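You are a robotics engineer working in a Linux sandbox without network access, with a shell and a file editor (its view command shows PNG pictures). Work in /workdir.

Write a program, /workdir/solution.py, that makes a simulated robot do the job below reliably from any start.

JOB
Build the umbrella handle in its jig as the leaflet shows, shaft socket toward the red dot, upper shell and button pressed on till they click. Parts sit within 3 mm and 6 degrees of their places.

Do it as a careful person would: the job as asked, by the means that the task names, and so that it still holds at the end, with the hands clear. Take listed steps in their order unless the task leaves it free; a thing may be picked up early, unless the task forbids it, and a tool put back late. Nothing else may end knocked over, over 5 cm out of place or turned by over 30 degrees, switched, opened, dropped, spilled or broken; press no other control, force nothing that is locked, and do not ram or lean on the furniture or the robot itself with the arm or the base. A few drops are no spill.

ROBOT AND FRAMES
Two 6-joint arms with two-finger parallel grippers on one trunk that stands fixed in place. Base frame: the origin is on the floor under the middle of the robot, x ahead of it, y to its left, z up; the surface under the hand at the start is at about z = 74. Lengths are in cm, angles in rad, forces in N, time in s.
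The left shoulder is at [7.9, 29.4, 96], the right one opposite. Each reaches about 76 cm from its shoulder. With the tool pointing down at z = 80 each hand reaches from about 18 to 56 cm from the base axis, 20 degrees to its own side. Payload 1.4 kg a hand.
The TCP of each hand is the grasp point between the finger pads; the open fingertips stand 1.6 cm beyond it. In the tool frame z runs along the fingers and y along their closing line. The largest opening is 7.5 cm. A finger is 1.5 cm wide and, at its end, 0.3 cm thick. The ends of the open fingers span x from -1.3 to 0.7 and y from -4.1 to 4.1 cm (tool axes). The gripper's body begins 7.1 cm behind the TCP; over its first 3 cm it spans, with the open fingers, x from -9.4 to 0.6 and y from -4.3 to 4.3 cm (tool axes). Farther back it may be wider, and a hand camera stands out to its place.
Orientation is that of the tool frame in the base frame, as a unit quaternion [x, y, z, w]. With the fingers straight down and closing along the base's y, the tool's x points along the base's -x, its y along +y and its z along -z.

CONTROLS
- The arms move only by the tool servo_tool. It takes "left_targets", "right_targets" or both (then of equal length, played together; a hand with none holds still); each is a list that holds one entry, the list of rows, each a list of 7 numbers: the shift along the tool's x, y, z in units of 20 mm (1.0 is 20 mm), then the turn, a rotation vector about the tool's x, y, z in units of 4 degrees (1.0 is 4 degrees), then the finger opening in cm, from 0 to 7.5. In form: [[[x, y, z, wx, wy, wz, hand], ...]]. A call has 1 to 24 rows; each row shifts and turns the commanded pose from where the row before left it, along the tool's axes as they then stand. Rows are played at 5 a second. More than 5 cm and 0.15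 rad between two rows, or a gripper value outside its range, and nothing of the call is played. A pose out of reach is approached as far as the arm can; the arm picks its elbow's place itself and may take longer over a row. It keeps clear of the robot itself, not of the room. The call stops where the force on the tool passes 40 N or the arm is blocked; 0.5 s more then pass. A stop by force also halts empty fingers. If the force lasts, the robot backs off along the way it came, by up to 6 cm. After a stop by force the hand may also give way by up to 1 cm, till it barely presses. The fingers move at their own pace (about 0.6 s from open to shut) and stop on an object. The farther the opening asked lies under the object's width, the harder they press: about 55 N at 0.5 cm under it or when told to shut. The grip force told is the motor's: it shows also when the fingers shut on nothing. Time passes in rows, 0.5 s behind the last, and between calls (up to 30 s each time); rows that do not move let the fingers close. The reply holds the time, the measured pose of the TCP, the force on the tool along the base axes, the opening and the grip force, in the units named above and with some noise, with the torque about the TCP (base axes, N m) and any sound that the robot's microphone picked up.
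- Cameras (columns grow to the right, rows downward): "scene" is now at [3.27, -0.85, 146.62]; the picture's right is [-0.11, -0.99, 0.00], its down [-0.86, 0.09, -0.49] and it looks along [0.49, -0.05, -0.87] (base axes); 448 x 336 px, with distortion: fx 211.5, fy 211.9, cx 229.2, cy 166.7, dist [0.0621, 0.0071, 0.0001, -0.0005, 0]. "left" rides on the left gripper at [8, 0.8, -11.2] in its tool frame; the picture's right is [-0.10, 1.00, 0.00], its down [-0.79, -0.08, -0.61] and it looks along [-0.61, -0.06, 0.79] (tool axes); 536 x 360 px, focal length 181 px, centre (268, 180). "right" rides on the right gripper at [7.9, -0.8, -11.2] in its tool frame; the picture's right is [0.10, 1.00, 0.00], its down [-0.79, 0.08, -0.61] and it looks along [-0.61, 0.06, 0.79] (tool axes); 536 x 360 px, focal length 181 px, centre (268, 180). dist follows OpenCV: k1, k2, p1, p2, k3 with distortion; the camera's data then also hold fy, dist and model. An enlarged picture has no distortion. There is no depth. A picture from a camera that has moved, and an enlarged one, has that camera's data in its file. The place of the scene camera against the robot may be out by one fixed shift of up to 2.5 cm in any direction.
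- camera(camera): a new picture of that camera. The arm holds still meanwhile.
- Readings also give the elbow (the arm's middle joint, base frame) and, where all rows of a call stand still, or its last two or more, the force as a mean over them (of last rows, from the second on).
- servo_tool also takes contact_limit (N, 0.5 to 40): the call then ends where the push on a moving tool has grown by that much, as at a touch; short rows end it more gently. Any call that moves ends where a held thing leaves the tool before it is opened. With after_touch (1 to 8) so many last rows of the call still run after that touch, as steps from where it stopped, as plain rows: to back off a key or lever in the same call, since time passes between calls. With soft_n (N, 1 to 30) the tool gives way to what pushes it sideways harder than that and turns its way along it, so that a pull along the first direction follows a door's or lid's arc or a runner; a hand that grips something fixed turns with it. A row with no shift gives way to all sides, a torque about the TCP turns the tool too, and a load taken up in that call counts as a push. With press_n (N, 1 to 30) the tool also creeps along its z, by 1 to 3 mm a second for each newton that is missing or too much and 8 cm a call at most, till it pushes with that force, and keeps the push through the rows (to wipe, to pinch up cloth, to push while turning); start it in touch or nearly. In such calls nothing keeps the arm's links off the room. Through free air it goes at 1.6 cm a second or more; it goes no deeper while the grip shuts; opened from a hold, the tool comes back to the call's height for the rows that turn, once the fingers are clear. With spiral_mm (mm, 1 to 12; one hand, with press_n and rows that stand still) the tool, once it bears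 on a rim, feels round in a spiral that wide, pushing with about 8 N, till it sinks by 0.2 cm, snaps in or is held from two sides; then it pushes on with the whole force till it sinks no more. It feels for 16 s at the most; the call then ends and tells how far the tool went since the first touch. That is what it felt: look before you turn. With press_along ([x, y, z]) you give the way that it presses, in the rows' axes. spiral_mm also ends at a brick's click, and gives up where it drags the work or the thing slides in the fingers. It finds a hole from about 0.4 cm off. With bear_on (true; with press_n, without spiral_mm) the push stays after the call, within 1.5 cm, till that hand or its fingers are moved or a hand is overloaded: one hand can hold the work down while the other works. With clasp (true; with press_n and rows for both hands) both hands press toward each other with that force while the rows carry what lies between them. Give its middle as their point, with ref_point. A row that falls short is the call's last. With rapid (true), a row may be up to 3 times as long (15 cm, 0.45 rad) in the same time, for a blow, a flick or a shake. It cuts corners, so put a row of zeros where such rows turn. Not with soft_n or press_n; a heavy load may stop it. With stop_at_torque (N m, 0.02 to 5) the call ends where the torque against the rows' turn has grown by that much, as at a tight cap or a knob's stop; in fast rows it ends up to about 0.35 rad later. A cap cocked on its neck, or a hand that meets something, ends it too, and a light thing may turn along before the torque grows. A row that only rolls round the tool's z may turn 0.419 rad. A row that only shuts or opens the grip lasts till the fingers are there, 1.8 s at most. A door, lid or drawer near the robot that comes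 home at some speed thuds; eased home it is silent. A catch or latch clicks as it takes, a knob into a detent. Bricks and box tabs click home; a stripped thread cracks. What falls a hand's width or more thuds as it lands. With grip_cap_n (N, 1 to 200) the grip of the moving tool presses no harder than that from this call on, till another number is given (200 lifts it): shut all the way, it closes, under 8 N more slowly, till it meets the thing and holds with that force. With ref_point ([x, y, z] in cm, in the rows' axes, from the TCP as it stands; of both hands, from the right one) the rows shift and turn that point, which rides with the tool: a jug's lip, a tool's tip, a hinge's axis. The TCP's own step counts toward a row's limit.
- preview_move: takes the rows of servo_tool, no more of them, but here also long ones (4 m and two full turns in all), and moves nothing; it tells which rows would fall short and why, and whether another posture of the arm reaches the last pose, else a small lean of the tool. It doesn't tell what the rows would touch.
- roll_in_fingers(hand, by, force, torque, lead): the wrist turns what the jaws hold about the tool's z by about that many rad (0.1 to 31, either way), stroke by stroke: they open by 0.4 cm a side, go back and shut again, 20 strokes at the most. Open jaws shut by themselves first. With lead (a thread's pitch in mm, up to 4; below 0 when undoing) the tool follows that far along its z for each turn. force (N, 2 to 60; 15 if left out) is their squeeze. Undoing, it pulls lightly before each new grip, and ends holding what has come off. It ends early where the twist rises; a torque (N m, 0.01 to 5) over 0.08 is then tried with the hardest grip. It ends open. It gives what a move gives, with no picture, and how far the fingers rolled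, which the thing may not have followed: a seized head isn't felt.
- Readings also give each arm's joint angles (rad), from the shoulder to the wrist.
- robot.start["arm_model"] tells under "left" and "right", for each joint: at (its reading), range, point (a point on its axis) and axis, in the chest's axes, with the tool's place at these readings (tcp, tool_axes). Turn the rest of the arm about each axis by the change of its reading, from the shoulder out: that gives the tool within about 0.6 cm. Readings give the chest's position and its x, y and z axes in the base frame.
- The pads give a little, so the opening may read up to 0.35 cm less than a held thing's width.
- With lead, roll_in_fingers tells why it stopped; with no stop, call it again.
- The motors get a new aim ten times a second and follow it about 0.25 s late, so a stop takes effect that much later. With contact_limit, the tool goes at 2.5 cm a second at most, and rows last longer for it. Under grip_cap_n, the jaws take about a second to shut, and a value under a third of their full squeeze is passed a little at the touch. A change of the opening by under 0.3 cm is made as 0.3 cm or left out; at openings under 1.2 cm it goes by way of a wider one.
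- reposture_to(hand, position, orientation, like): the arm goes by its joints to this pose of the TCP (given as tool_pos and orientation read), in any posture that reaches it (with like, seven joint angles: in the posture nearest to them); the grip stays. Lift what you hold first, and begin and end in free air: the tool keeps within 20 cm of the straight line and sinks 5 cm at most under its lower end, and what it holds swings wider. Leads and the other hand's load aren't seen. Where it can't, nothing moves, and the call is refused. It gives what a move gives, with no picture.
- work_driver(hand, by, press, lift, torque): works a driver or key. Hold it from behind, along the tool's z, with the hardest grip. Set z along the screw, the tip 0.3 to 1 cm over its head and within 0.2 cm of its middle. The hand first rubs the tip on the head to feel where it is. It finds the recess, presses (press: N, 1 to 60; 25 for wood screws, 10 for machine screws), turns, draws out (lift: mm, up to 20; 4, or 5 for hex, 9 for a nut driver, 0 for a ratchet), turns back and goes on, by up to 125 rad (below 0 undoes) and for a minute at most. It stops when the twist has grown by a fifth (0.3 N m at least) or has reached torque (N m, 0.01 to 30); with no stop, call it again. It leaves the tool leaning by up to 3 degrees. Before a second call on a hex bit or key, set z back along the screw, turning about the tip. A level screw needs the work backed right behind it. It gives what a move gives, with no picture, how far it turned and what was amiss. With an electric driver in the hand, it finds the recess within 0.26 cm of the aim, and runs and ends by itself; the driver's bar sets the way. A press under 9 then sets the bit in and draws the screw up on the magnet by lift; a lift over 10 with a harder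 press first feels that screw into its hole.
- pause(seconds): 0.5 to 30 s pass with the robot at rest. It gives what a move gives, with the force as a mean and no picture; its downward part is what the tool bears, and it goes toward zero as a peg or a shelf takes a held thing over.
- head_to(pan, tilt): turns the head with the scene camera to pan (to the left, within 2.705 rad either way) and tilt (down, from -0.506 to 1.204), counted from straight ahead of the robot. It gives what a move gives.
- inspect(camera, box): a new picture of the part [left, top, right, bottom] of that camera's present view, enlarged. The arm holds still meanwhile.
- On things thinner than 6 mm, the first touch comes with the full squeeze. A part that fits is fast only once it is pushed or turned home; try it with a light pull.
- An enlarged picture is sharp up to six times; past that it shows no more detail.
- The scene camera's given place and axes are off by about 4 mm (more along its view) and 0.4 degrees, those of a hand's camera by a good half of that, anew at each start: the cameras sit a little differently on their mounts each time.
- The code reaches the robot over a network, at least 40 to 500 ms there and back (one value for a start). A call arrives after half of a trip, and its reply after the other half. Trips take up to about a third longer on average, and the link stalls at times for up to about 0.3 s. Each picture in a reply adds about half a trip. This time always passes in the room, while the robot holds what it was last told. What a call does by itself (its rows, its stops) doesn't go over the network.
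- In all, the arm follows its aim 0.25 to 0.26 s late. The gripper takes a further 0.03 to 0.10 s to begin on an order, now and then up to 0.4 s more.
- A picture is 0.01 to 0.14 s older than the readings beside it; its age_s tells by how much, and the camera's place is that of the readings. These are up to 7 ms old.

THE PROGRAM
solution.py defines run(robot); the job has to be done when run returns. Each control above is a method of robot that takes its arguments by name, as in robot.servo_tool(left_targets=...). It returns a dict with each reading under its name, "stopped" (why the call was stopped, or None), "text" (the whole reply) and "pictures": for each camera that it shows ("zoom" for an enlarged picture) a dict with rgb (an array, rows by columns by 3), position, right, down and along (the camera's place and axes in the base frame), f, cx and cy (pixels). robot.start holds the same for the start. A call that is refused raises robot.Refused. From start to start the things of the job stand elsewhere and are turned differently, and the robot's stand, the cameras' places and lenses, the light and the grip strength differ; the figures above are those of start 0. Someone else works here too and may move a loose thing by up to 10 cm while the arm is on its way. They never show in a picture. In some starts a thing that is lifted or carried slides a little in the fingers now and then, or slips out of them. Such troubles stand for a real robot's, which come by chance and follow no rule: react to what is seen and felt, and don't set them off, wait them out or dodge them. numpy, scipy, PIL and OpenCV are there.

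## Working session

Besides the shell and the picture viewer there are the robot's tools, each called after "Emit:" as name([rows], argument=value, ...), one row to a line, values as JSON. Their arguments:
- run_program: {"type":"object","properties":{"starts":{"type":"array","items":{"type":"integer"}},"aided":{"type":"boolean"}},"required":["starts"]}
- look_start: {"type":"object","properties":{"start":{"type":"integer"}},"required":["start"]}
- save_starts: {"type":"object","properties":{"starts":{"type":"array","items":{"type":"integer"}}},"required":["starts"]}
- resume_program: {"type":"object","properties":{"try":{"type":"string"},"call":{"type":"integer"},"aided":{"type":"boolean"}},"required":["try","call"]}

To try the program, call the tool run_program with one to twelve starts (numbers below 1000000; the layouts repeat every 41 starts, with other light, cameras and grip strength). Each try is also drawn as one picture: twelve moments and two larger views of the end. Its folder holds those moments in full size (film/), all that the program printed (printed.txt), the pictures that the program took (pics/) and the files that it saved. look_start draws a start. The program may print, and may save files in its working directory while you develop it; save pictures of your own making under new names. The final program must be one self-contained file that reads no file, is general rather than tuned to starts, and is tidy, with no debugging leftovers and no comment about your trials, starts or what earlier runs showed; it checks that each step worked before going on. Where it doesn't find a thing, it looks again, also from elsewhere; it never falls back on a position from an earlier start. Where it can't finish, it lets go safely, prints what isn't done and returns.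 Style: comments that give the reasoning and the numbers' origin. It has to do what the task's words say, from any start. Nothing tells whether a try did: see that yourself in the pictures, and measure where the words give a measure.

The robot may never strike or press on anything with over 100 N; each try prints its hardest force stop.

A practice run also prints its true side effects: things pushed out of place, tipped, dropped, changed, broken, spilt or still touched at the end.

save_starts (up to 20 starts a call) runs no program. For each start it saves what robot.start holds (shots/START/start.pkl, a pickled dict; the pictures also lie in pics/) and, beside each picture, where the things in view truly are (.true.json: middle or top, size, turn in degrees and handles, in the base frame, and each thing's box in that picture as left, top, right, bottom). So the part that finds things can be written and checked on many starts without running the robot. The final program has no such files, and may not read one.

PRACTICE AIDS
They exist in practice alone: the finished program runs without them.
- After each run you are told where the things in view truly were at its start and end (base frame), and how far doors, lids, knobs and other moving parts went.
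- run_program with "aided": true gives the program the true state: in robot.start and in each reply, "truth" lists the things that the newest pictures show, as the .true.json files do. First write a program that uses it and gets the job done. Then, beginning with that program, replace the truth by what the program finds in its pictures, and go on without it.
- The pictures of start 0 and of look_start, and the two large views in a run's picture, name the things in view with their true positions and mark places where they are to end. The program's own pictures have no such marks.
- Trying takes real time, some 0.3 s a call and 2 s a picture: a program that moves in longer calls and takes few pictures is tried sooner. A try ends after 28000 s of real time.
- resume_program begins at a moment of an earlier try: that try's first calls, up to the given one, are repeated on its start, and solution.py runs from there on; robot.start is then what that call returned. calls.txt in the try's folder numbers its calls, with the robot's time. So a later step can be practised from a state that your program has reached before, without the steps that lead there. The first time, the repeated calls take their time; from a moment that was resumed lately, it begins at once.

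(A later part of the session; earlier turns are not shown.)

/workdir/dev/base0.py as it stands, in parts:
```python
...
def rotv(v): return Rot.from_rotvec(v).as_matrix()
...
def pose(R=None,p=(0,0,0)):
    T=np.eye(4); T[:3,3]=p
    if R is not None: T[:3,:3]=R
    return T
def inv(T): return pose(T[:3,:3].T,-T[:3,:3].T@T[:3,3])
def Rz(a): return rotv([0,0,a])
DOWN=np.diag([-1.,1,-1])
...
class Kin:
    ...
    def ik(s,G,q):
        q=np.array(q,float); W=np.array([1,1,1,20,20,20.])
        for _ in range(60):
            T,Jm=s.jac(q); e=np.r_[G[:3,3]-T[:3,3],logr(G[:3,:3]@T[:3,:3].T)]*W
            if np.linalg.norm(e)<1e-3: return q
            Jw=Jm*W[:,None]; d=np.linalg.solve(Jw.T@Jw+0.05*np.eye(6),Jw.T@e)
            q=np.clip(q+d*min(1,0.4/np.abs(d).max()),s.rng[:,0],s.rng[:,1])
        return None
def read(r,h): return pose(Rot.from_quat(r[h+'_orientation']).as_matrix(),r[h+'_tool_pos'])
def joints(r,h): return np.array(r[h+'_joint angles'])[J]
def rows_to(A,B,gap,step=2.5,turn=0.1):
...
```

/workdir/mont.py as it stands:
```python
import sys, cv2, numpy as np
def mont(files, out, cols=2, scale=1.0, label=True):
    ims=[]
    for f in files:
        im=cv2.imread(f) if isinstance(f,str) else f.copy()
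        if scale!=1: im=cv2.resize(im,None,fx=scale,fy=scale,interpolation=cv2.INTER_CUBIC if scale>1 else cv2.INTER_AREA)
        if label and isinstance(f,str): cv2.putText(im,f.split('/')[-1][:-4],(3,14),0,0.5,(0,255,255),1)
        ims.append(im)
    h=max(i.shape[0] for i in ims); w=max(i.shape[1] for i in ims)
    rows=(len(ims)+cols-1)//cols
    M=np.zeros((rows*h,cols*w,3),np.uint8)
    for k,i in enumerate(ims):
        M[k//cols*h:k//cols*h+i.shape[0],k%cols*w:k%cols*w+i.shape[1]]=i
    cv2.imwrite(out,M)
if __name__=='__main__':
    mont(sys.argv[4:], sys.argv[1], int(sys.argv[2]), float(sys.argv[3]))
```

```bash
cd /workdir && sed -e 's/ fk \[[^]]*\]//' -e 's/ None$//' runs/004_start0/printed.txt | grep -v '^right_\|^chest\|^head' | head -52
```

```text
/workdir/runs/004_start0 True 2
far t 1.8 err [-0.02  0.17  0.11] [-0.229 -0.115  0.   ] dq [-4.121 -7.834  8.723 -4.508 -1.829 -4.185] F [-4.3, 2.2, -1.2]
clock: 1.8
left_tool_pos: [41.98, 12.17, 88.11]
left_orientation: [0.0, 1.0, -0.002, 0.001]
left_ft_force: [-4.3, 2.2, -1.2]
left_torque: [0.0, 0.01, -0.03]
left_finger_gap: 7.5
left_gripper_force: 0.0
left_joint angles: [0.415, 0.707, 0.0, 1.26, 1.171, 1.569, 0.415]
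left_elbow: [23.48, 22.28, 116.11]
left joints allow a turn about the tool's z of: [2.618, -1.571]
zero t 2.6 err [0.01 0.16 0.11] [-0.229 -0.229  0.   ] dq [-4.121 -7.834  8.723 -6.508 -1.829 -4.185] F [-2.4, 1.4, -0.8]
zero t 3.4 err [0.01 0.16 0.11] [-0.229 -0.229  0.   ] dq [-4.121 -7.834  8.723 -6.508 -1.829 -4.185] F [-2.1, 1.2, -0.4]
zero t 4.2 err [0.01 0.16 0.11] [-0.229 -0.229  0.   ] dq [-4.121 -7.834  8.723 -6.508 -1.829 -4.185] F [-1.4, 2.3, -0.7]
pause t 6.7 err [0.02 0.15 0.11] [-0.229 -0.229  0.   ] dq [-4.121 -7.834  8.723 -6.508 -1.829 -4.185] F [-1.9, 0.3, 0.1]
ax0 1 t 7.5 err [0.03 0.09 0.12] [-0.229 -0.229  0.   ] dq [-3.21  -6.846  5.522 -3.286 -1.844 -3.269] F [-2.0, 0.4, -0.5]
ax0 1 t 8.3 err [0.   0.04 0.13] [-0.229 -0.229  0.   ] dq [-2.292 -5.92   3.455 -3.146 -1.842 -2.35 ] F [-2.0, 0.8, 0.8]
ax0 1 t 9.1 err [-0.    0.04  0.14] [-0.229 -0.229  0.   ] dq [-1.38  -6.015  5.411 -2.01  -1.833 -1.442] F [-0.9, 1.1, -0.2]
ax0 1 t 9.9 err [-0.09  0.04  0.15] [-0.229 -0.229  0.   ] dq [ -0.47  -10.144  12.462  -4.936  -1.829  -0.534] F [-1.1, 0.2, -0.2]
ax0 1 t 10.7 err [-0.12  0.02  0.1 ] [-0.229 -0.115  0.   ] dq [-0.567 -9.278 12.522 -6.863 -1.829  0.369] F [-1.3, 0.8, 0.8]
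ax0 1 t 11.4 err [-0.1  -0.01  0.12] [-0.229 -0.229  0.   ] dq [ 0.334 -8.399 10.553 -5.768 -1.828  0.273] F [-2.2, 0.9, -0.6]
ax0 -1 t 12.2 err [ 0.01 -0.01  0.12] [-0.229 -0.229  0.   ] dq [-0.567 -4.267  3.504 -2.852 -1.831 -0.628] F [-1.4, 0.9, -0.9]
ax0 -1 t 13.0 err [ 0.11 -0.05  0.13] [-0.229 -0.229  0.   ] dq [-0.47  -1.132 -3.547  0.06  -1.831 -0.53 ] F [1.1, -0.3, 0.1]
ax0 -1 t 13.8 err [ 0.08 -0.01  0.02] [-0.115  0.     0.   ] dq [-1.375  2.972 -5.558  2.968 -1.828 -1.439] F [0.7, -1.6, 1.0]
ax0 -1 t 14.6 err [ 0.05  0.03 -0.11] [-0.115  0.229  0.   ] dq [-2.282  7.074 -5.551  1.861 -1.821 -2.348] F [4.8, -2.0, -0.1]
ax0 -1 t 15.3 err [-0.02  0.1  -0.23] [0.    0.458 0.   ] dq [-3.198  5.152 -0.466 -0.299 -1.815 -3.265] F [4.2, -1.4, 0.3]
ax0 -1 t 16.1 err [ 0.04  0.09 -0.22] [0.    0.458 0.   ] dq [-4.121  9.166 -5.277  2.492 -1.829 -2.185] F [2.3, -0.7, 0.8]
ax0 -1 t 16.9 err [ 0.02  0.07 -0.18] [0.    0.458 0.   ] dq [-3.035  8.223 -5.151  3.313 -1.809 -3.104] F [2.0, -1.4, 0.6]
ax0 -1 t 17.7 err [ 0.02  0.07 -0.14] [0.    0.458 0.   ] dq [-1.964  7.214 -4.898  3.067 -1.818 -2.032] F [1.8, 0.2, 0.1]
ax0 -1 t 18.5 err [ 0.01  0.09 -0.19] [0.    0.458 0.115] dq [-2.895  7.211 -2.636  1.808 -1.817 -0.964] F [0.9, -0.8, -0.8]
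ax0 -1 t 19.3 err [-0.01  0.02 -0.19] [0.    0.229 0.   ] dq [-1.829  8.183 -2.326  1.525 -1.819 -0.9  ] F [2.0, -0.6, 0.0]
ax1 1 t 20.0 err [ 0.01 -0.01 -0.21] [0.    0.344 0.115] dq [ 0.249  7.937 -5.289  2.731 -1.83   0.18 ] F [1.6, -1.0, -0.1]
ax1 1 t 20.8 err [-0.02 -0.01 -0.22] [0.    0.344 0.229] dq [-1.667  7.705 -3.254  1.928 -1.831  2.263] F [4.3, -1.6, -0.1]
ax1 1 t 21.6 err [-0.08 -0.01 -0.21] [0.    0.344 0.229] dq [-1.581  6.471  0.796  0.113 -1.832  2.349] F [-0.3, -0.1, -0.4]
ax1 1 t 22.4 err [-0.07 -0.11 -0.23] [0.    0.344 0.115] dq [ 0.509  8.204 -2.125  1.296 -1.848  4.438] F [0.8, -1.2, 1.1]
ax1 1 t 23.2 err [-0.07 -0.19 -0.23] [0.    0.344 0.115] dq [ 2.611  9.901 -4.973  2.454 -1.829  4.547] F [0.8, 0.0, -0.9]
ax1 1 t 24.0 err [-0.13 -0.15 -0.18] [0.    0.344 0.115] dq [ 3.712  4.618  1.15  -0.385 -1.829  4.648] F [0.8, -1.6, 0.8]
ax1 -1 t 24.7 err [-0.15 -0.06 -0.2 ] [0.115 0.344 0.115] dq [ 1.611  4.901  4.027  0.454 -1.829  2.547] F [-1.6, 1.2, -0.5]
ax1 -1 t 25.5 err [-0.16 -0.12 -0.19] [ 0.     0.344 -0.115] dq [ 2.515  3.173  4.925 -2.716 -1.829  2.451] F [0.5, -0.1, 1.1]
ax1 -1 t 26.3 err [-0.14  0.03 -0.17] [0.    0.344 0.   ] dq [ 0.422  1.433  7.845 -3.897 -1.829 -1.642] F [0.3, 1.0, -0.7]
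ax1 -1 t 27.1 err [-0.06  0.04 -0.09] [-0.115  0.115  0.   ] dq [-1.668 -0.295  5.754 -3.073 -1.825 -1.734] F [-1.7, 1.2, -0.4]
ax1 -1 t 27.9 err [-0.04  0.06  0.02] [-0.115  0.     0.   ] dq [-1.753 -2.069  4.73  -2.275 -1.828 -1.817] F [-1.5, 0.3, -0.7]
ax1 -1 t 28.7 err [-0.03  0.08 -0.01] [-0.115  0.     0.   ] dq [-1.836 -3.833  7.696 -5.475 -1.832 -1.898] F [-1.5, 1.3, 0.7]
ax1 -1 t 29.4 err [0.01 0.03 0.1 ] [-0.229 -0.115  0.   ] dq [-2.913 -4.62   2.707 -1.698 -1.839 -2.974] F [-2.3, 0.7, -0.2]
ax1 -1 t 30.2 err [0.   0.1  0.11] [-0.229 -0.115  0.   ] dq [-2.989 -6.411  5.717 -2.916 -1.84  -3.05 ] F [-1.7, 0.7, -0.8]
ax1 -1 t 31.0 err [-0.02  0.05  0.14] [-0.229 -0.229  0.   ] dq [-1.057 -8.218  6.762 -4.155 -1.841 -3.116] F [-0.6, 0.8, -0.8]
ax1 -1 t 31.8 err [-0.03  0.1   0.16] [-0.229 -0.229  0.   ] dq [ -2.117 -10.071   7.9    -5.447  -1.829  -3.181] F [-2.5, 0.7, -1.0]
ax2 1 t 32.6 err [-0.03  0.1   0.06] [-0.229 -0.229  0.   ] dq [-2.126 -9.324 10.649 -8.934 -1.849 -3.183] F [-1.7, 0.4, -0.4]
ax2 1 t 33.4 err [0.   0.07 0.11] [-0.229 -0.229  0.   ] dq [-2.123 -8.642  8.518 -7.486 -1.845 -2.18 ] F [-2.2, 1.4, -1.1]
ax2 1 t 34.1 err [0.   0.05 0.1 ] [-0.229 -0.229  0.   ] dq [-2.123 -7.971  7.391 -5.031 -1.841 -2.182] F [-0.7, 0.0, -1.2]
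ax2 1 t 34.9 err [0.   0.07 0.08] [-0.229 -0.229  0.   ] dq [-2.123 -7.314  7.297 -5.594 -1.841 -2.181] F [-0.9, 1.5, 0.2]
```

```bash
cd /workdir && cat > dev/explore.py <<'E'
class Ex:
    def __init__(s,robot):
        s.robot=robot; s.r=robot.start; s.K={h:Kin(robot.start['arm_model'][h]) for h in ('left','right')}
        s.C={h:read(s.r,h) for h in s.K}; s.gap={h:7.5 for h in s.K}; s.log=[]; s.truth={}; s.upd(s.r)
        s.cam={}
        for h in s.K:
            p=robot.start['pictures'][h]; s.cam[h]=inv(read(s.r,h))@campose(p)
    def upd(s,r):
        for t in r.get('truth',[]): s.truth[t['name']]=t
    def go(s,h,G,gap=None,step=3.5,turn=0.12,**k):
        if gap is not None: s.gap[h]=gap
        rows=rows_to(s.C[h],G,s.gap[h],step,turn)
        for i in range(0,len(rows),24):
            s.r=s.robot.servo_tool(**{h+'_targets':[rows[i:i+24]]},**k); s.upd(s.r)
            if s.r['stopped']: print('STOP',s.r['stopped'])
        s.C[h]=G.copy()
    def ok(s,h,G):
        q=s.K[h].ik(G,joints(s.r,h))
        return q is not None and q[2]>0.35
    def zoom(s,cam,P,size,tag,T=None):
        if cam=='scene':
            p=s.robot.start['pictures']['scene']; Tc=campose(p); f,cx,cy=p['f'],p['cx'],p['cy']; asp=0.75
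        else:
            Tc=read(s.r,cam)@s.cam[cam]; f,cx,cy=180.8,268,180; asp=360/536
        x=inv(Tc)@np.r_[P,1]; u,v=cx+f*x[0]/x[2],cy+f*x[1]/x[2]
        W,H=(448,336) if cam=='scene' else (536,360)
        w=min(W,size); hh=w*asp; l=np.clip(u-w/2,0,W-w); t=np.clip(v-hh/2,0,H-hh)
        r=s.robot.inspect(camera=cam,box=[int(l),int(t),int(l+w),int(t+hh)]); s.upd(r)
        s.log.append(dict(tag=tag,cam=cam,pic=r['pictures']['zoom'],r={k:v for k,v in s.r.items() if k not in('pictures','text')},truth=dict(s.truth)))
    def full(s,cam,tag):
        r=s.robot.camera(camera=cam); s.upd(r)
        s.log.append(dict(tag=tag,cam=cam,pic=r['pictures'][cam],r={k:v for k,v in s.r.items() if k not in('pictures','text')},truth=dict(s.truth)))
    def save(s):
        pickle.dump(dict(log=s.log,start={k:v for k,v in s.robot.start.items()}),open('log.pkl','wb'))
def campose(p):
    U,_,V=np.linalg.svd(np.c_[p['right'],p['down'],p['along']]); return pose(U@V,p['position'])
BASE={'left':np.array([6,30.]),'right':np.array([6,-30.])}
E
cat dev/base0.py dev/explore.py > solution.py; cat >> solution.py <<'E'
def run(robot):
    E=Ex(robot)
    def tour(h,name,P,size,views):
        for roll,tilt,lean in views:
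            if name in E.truth: P=np.array(E.truth[name]['centre'])
            P=np.array(P,float)
            d=P[:2]-BASE[h]; az=np.arctan2(d[1],d[0])
            for extra in (0,10,20,30):
                R=Rz(az)@rotv([0,-np.radians(lean+extra),0])@Rz(np.radians(roll))@DOWN@rotv([0,np.radians(-tilt),0])
                G=pose(R,P-R@np.array([2.5,0,5.5]))
                if E.ok(h,G) and (G@E.cam[h])[2,3]>81: break
            else:
                print('skip',name,roll,tilt); continue
            E.go(h,G)
            E.zoom(h,P,size,name)
    V=[(0,0,0),(0,22,0),(-95,22,0),(-95,0,0),(0,-25,0),(95,0,0),(95,22,0)]
    tour('left','steel spring',None,90,V[:3])
    tour('left','blue lower shell',None,160,V)
    tour('left','jig',[53,6,75],290,V[::-1])
    tour('left','white catch',None,90,V)
    tour('left','red button',None,90,V[:2])
    E.go('left',pose(DOWN,[33,32,92]))
    E.go('right',pose(DOWN,[35,-20,90]))
    tour('right','blue upper shell',None,160,V)
    tour('right','yellow lock block',None,90,V[:3][::-1])
    tour('right','black strap eye',None,90,V)
    tour('right','cream shaft socket',None,90,[(0,0,0),(-70,0,0),(0,22,0),(70,0,0)])
    E.save()
E
```

```text
(no output)
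```

Emit:
run_program(starts=[0], aided=true)

```text
start 0: the program ran to its end; ended at 112 s after 88 calls; force stops 0; side effects: none; picture: runs/005_start0/film.png
truly, at the start (base frame, cm): blue lower shell middle [39.1, 14.7, 75.2], turned -83.0 degrees; cream shaft socket middle [57.9, -17.4, 75.0], turned -81.0 degrees; steel spring middle [32.9, 13.7, 74.4], turned 82.0 degrees; white catch middle [40.3, 4.7, 74.5], turned 95.0 degrees; yellow lock block middle [41.3, -6.4, 74.8], turned -122.0 degrees; black strap eye middle [48.1, -6.3, 74.5], turned 150.0 degrees; blue upper shell middle [38.1, -15.7, 75.0], turned 112.0 degrees; red button middle [31.6, 1.4, 74.6], turned -105.0 degrees; small brown carton left bottom flap middle [39.0, -51.5, 74.9], turned to 0.0 degrees (shut 90.0, open 0.0); blue parts box middle [38.0, -31.0, 76.0], turned -86.0 degrees; small brown carton front bottom flap middle [38.6, -55.0, 74.2], turned to 0.0 degrees (shut 90.0, open 0.0); small brown carton left wall middle [48.0, -51.5, 74.9], turned to 2.0 degrees (shut 90.0, open 0.0); yellow parts box middle [48.0, -31.0, 76.0], turned -93.0 degrees; small brown carton back bottom flap middle [38.6, -72.0, 75.2], turned to 0.0 degrees (shut 90.0, open 0.0); small brown carton left top flap middle [57.0, -51.5, 74.9], turned to 0.0 degrees (shut 90.0, open 0.0); small brown carton front top flap middle [57.4, -55.0, 74.2], turned to 0.0 degrees (shut 90.0, open 0.0)
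truly, at the end (base frame, cm): blue lower shell middle [39.1, 14.7, 75.2], turned -83.0 degrees; cream shaft socket middle [57.9, -17.4, 75.0], turned -81.0 degrees; steel spring middle [32.9, 13.7, 74.4], turned 82.0 degrees; white catch middle [40.3, 4.7, 74.5], turned 95.0 degrees; yellow lock block middle [41.3, -6.4, 74.8], turned -122.0 degrees; black strap eye middle [46.3, -12.2, 74.5], turned -161.0 degrees; blue upper shell middle [38.1, -15.7, 75.0], turned 112.0 degrees; red button middle [31.6, 1.4, 74.6], turned -105.0 degrees; green parts box middle [58.0, -31.0, 76.0], turned -88.0 degrees; yellow parts box middle [48.0, -31.0, 76.0], turned -93.0 degrees; blue parts box middle [38.0, -31.0, 76.0], turned -86.0 degrees; leaflet middle [70.9, 6.2, 87.3], turned -89.0 degrees; small brown carton left top flap middle [57.0, -51.5, 74.9], turned to 0.0 degrees (shut 90.0, open 0.0); small brown carton left wall middle [48.0, -51.5, 74.9], turned to 2.0 degrees (shut 90.0, open 0.0); small brown carton front top flap middle [57.4, -55.0, 74.2], turned to 0.0 degrees (shut 90.0, open 0.0); small brown carton left bottom flap middle [39.0, -51.5, 74.9], turned to 0.0 degrees (shut 90.0, open 0.0)
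truly, parts that move: small brown carton left bottom flap turns from 90 (shut) to 0 (open) degrees: 0 at the start, 0 to 0 on the way, 0 at the end; small brown carton front bottom flap turns from 90 (shut) to 0 (open) degrees: 0 at the start, 0 to 0 on the way, 0 at the end; small brown carton left wall turns from 90 (shut) to 0 (open) degrees: 2 at the start, 2 to 2 on the way, 2 at the end; small brown carton back bottom flap turns from 90 (shut) to 0 (open) degrees: 0 at the start, 0 to 0 on the way, 0 at the end; small brown carton left top flap turns from 90 (shut) to 0 (open) degrees: 0 at the start, 0 to 0 on the way, 0 at the end; small brown carton front top flap turns from 90 (shut) to 0 (open) degrees: 0 at the start, 0 to 0 on the way, 0 at the end
skip jig 0 -25
skip jig -95 0
skip jig -95 22
skip yellow lock block -95 22
```

```bash
cd /workdir && python - <<'E'
import pickle, cv2
from mont import mont
L=pickle.load(open('runs/005_start0/log.pkl','rb'))['log']
for i,l in enumerate(L): print(i,l['tag'],l['pic']['f'],end='; ')
def M(tags,out,cols,sc=1):
    ims=[]
    for i,l in enumerate(L):
        if any(t in l['tag'] for t in tags):
            im=l['pic']['rgb'][:,:,::-1].copy(); cv2.putText(im,str(i),(3,14),0,0.5,(0,255,255),1); ims.append(im)
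    mont(ims,out,cols,sc)
M(['lower','jig'],'tmp/a.png',3)
M(['spring','catch','button'],'tmp/b.png',3)
E
```

```text
0 steel spring 1076.6; 1 steel spring 1066.8; 2 steel spring 1066.8; 3 blue lower shell 605.6; 4 blue lower shell 605.6; 5 blue lower shell 602.6; 6 blue lower shell 605.6; 7 blue lower shell 602.6; 8 blue lower shell 602.6; 9 blue lower shell 602.6; 10 jig 333.7; 11 jig 333.7; 12 jig 333.7; 13 jig 333.7; 14 white catch 1066.8; 15 white catch 1066.8; 16 white catch 1076.6; 17 white catch 1076.6; 18 white catch 1076.6; 19 white catch 1066.8; 20 white catch 1076.6; 21 red button 1066.8; 22 red button 1076.6; 23 blue upper shell 605.6; 24 blue upper shell 605.6; 25 blue upper shell 602.6; 26 blue upper shell 605.6; 27 blue upper shell 605.6; 28 blue upper shell 602.6; 29 blue upper shell 605.6; 30 yellow lock block 1076.6; 31 yellow lock block 1076.6; 32 black strap eye 1076.6; 33 black strap eye 1066.8; 34 black strap eye 1076.6; 35 black strap eye 1066.8; 36 black strap eye 1076.6; 37 black strap eye 1066.8; 38 black strap eye 1076.6; 39 cream shaft socket 1066.8; 40 cream shaft socket 1076.6; 41 cream shaft socket 1076.6; 42 cream shaft socket 1076.6; 
```

View /workdir/tmp/a.png

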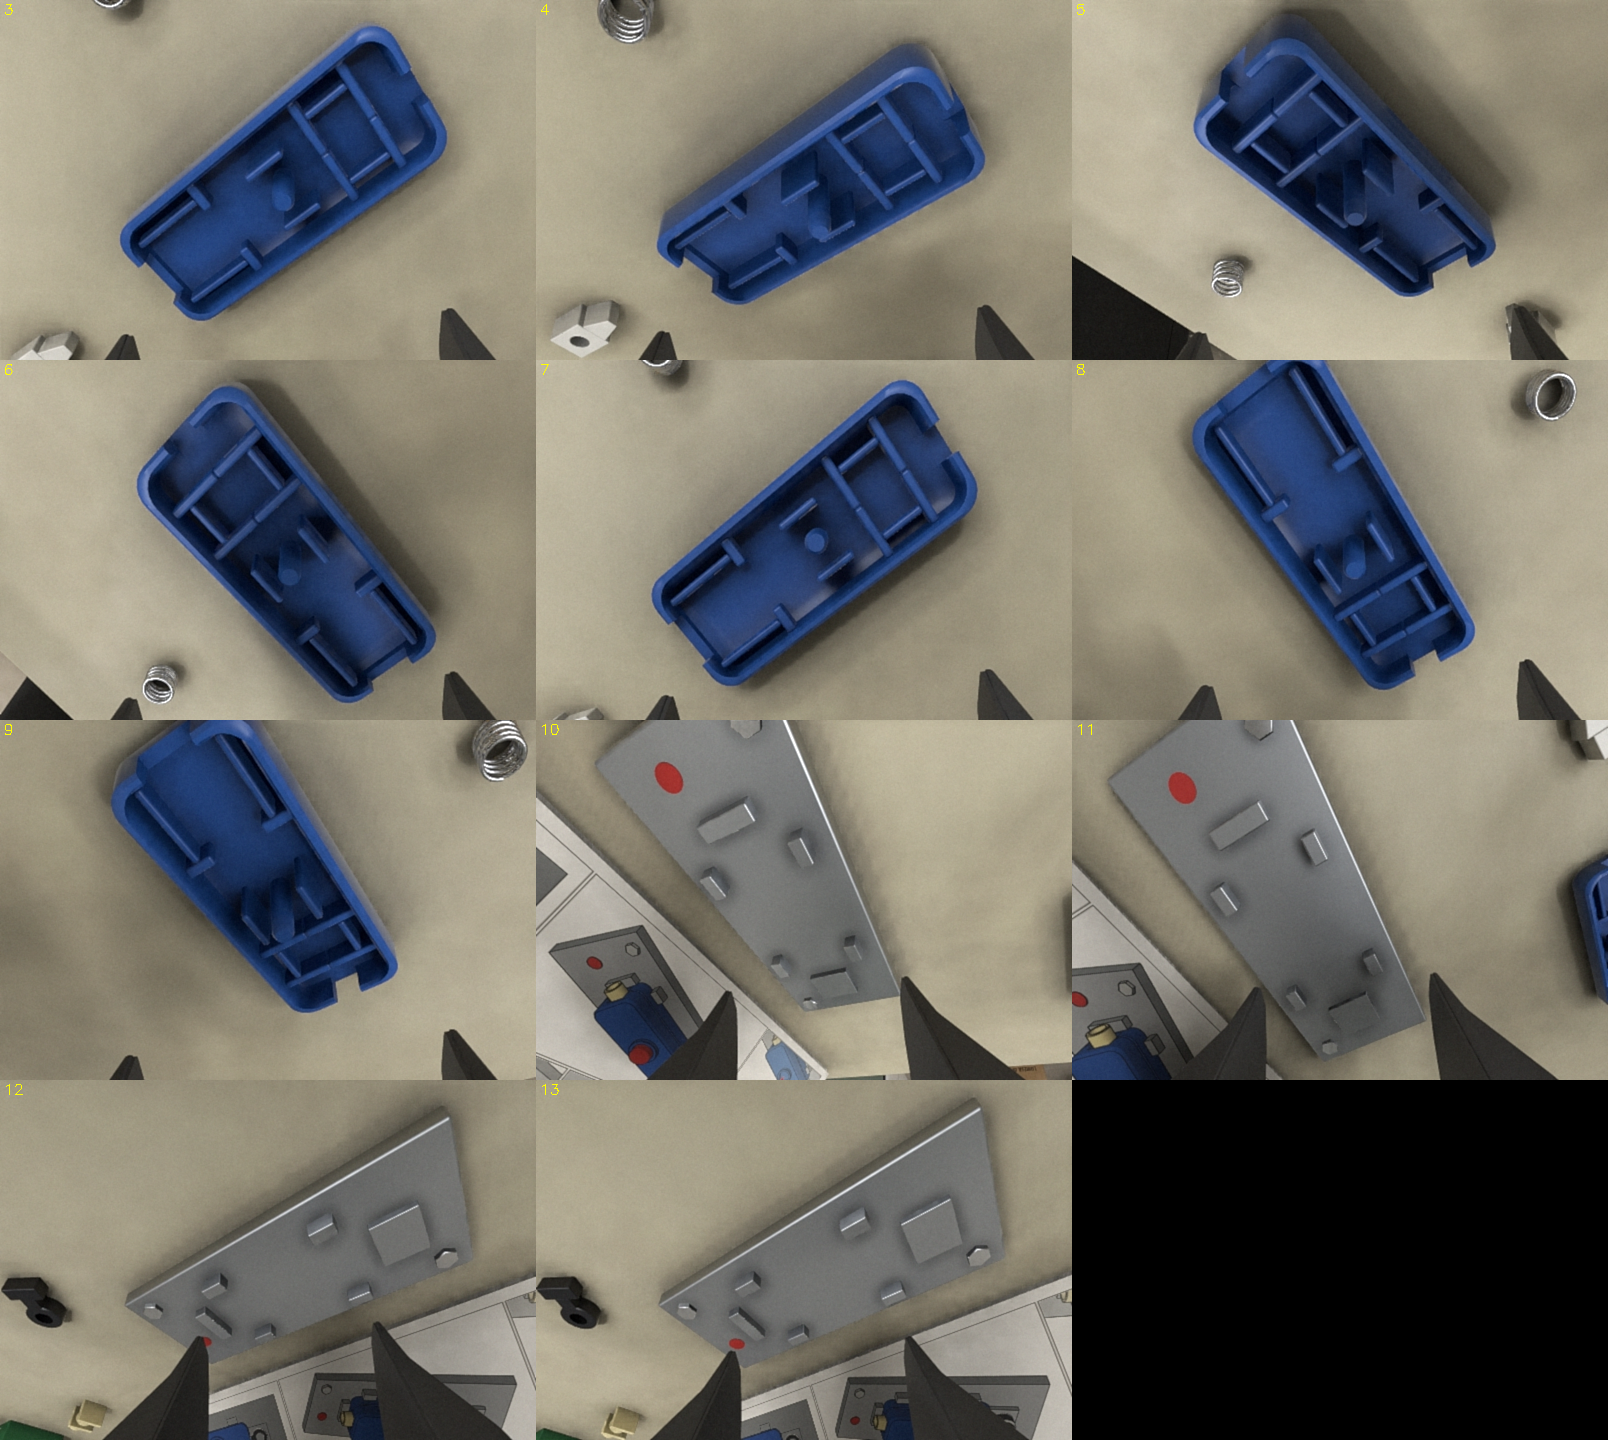

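View /workdir/tmp/b.png

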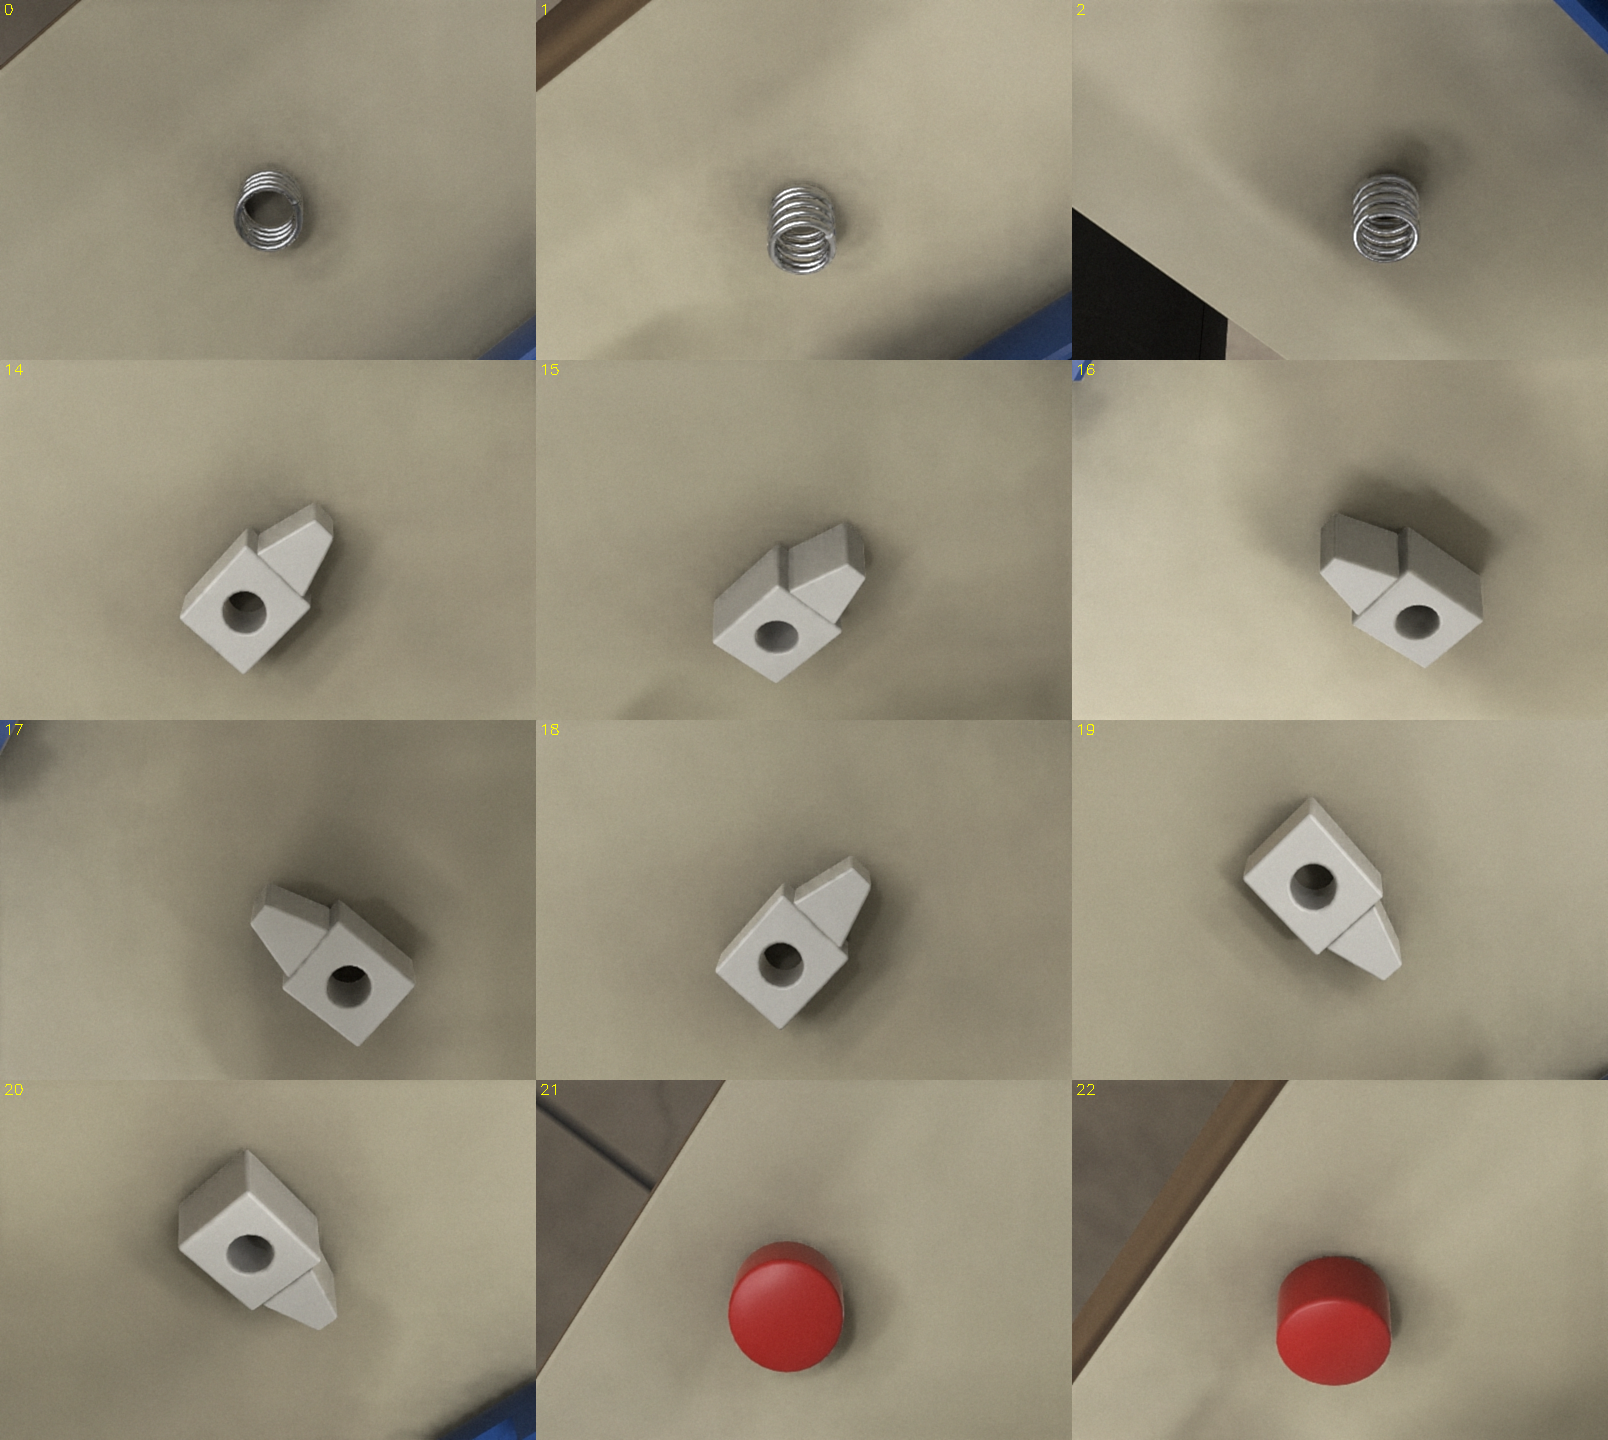

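```bash
cd /workdir && python - <<'E'
import pickle, cv2
from mont import mont
L=pickle.load(open('runs/005_start0/log.pkl','rb'))['log']
ims=[]
for i in [23,24,25,27,28,29,30,31,32,33,35,37,39,40,41,42]:
    im=L[i]['pic']['rgb'][:,:,::-1].copy()
    im=im[:,48:488].copy()
    cv2.putText(im,str(i),(3,14),0,0.5,(0,255,255),1); ims.append(im)
mont(ims,'tmp/a.png',4)
E
```

```text
(no output)
```

View /workdir/tmp/a.png

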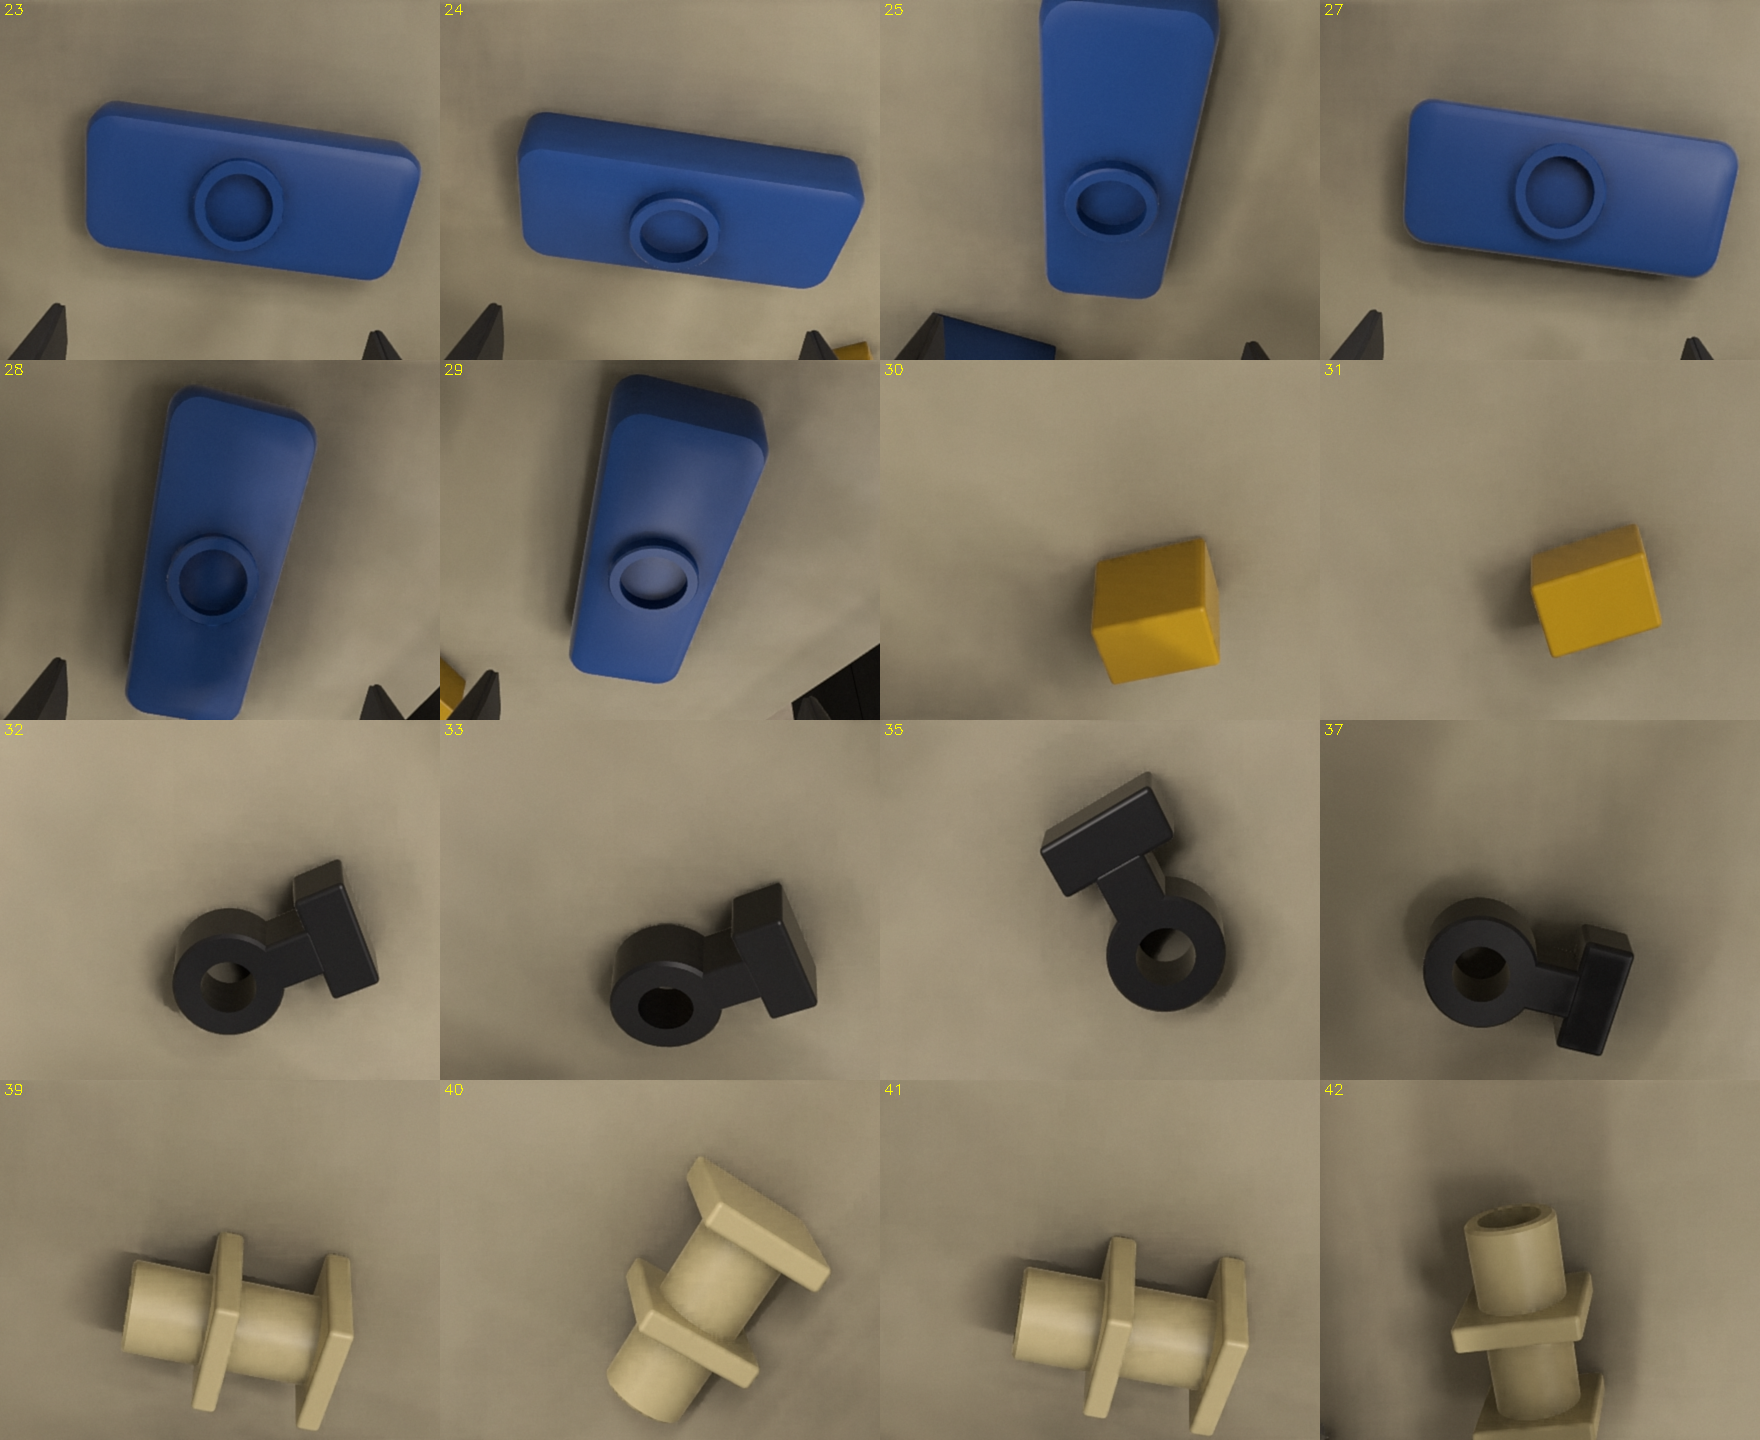

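```bash
cd /workdir && cat > dev/util.py <<'E'
import json,pickle,cv2,numpy as np
KEYS={'lower':'lower shell','upper':'upper shell','socket':'socket','spring':'spring','catch':'catch','block':'lock block','eye':'strap eye','button':'button'}
def truth(s):
    T={}
    for c in ['scene','left','right']:
        for t in json.load(open(f'/workdir/shots/{s}/pics/000_{c}.true.json'))['things']: T[t['name']]=t
    return T
def start(s): return pickle.load(open(f'/workdir/shots/{s}/start.pkl','rb'))
E
python - <<'E'
import sys; sys.path.insert(0,'/workdir/dev')
from util import *
tiles=[]
for s in range(40):
    T=truth(s); out=[]
    for k,n in KEYS.items():
        for name,t in T.items():
            if n in name:
                c=np.array(t['centre'][:2]); d=min(np.hypot(*(c-[6,30])),np.hypot(*(c-[6,-30])))
                if d>58: out.append(f'{k} {d:.1f}')
    p=start(s)['pictures']['scene']
    X,Y=np.meshgrid(np.arange(85,15,-0.25),np.arange(40,-45,-0.25),indexing='ij')
    if s==38: Y=Y-30
    P=np.stack([X,Y,np.full_like(X,75)],-1).reshape(-1,3)
    R=np.c_[p['right'],p['down'],p['along']]
    Kc=np.array([[p['f'],0,p['cx']],[0,p['fy'],p['cy']],[0,0,1]])
    uv=cv2.projectPoints((P-p['position'])@R,np.zeros(3),np.zeros(3),Kc,p['dist'])[0].reshape(*X.shape,2).astype(np.float32)-0.5
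    im=cv2.remap(p['rgb'][:,:,::-1],uv[...,0],uv[...,1],cv2.INTER_CUBIC)
    for b in (30,-30):
        cv2.circle(im,(int((Y[0,0]-b)*4),int((85-6)*4)),int(54*4),(0,255,0),1)
    cv2.putText(im,str(s),(3,14),0,0.5,(0,255,255),1); tiles.append(im)
    if out: print(s,out)
sys.path.insert(0,'/workdir')
from mont import mont
mont([tiles[i] for i in [0,1,2,3,4,6,8,9,10,11,14,17,19,24,25,30,32,34,36,37,38,39,35,20,28]],'/workdir/tmp/a.png',5)
E
```

```text
1 ['button 61.2']
3 ['button 64.8']
5 ['block 65.3']
9 ['upper 59.9']
10 ['eye 59.6']
13 ['catch 58.8', 'block 59.4']
17 ['block 68.9']
20 ['upper 63.0']
21 ['catch 60.2']
22 ['upper 60.0']
23 ['block 61.3']
25 ['button 68.5']
26 ['upper 60.2']
30 ['upper 58.2', 'socket 61.8']
32 ['upper 66.2']
34 ['catch 62.4', 'eye 65.1']
35 ['upper 58.7']
36 ['upper 59.2']
37 ['upper 58.0', 'socket 72.1']
39 ['upper 69.7']
```

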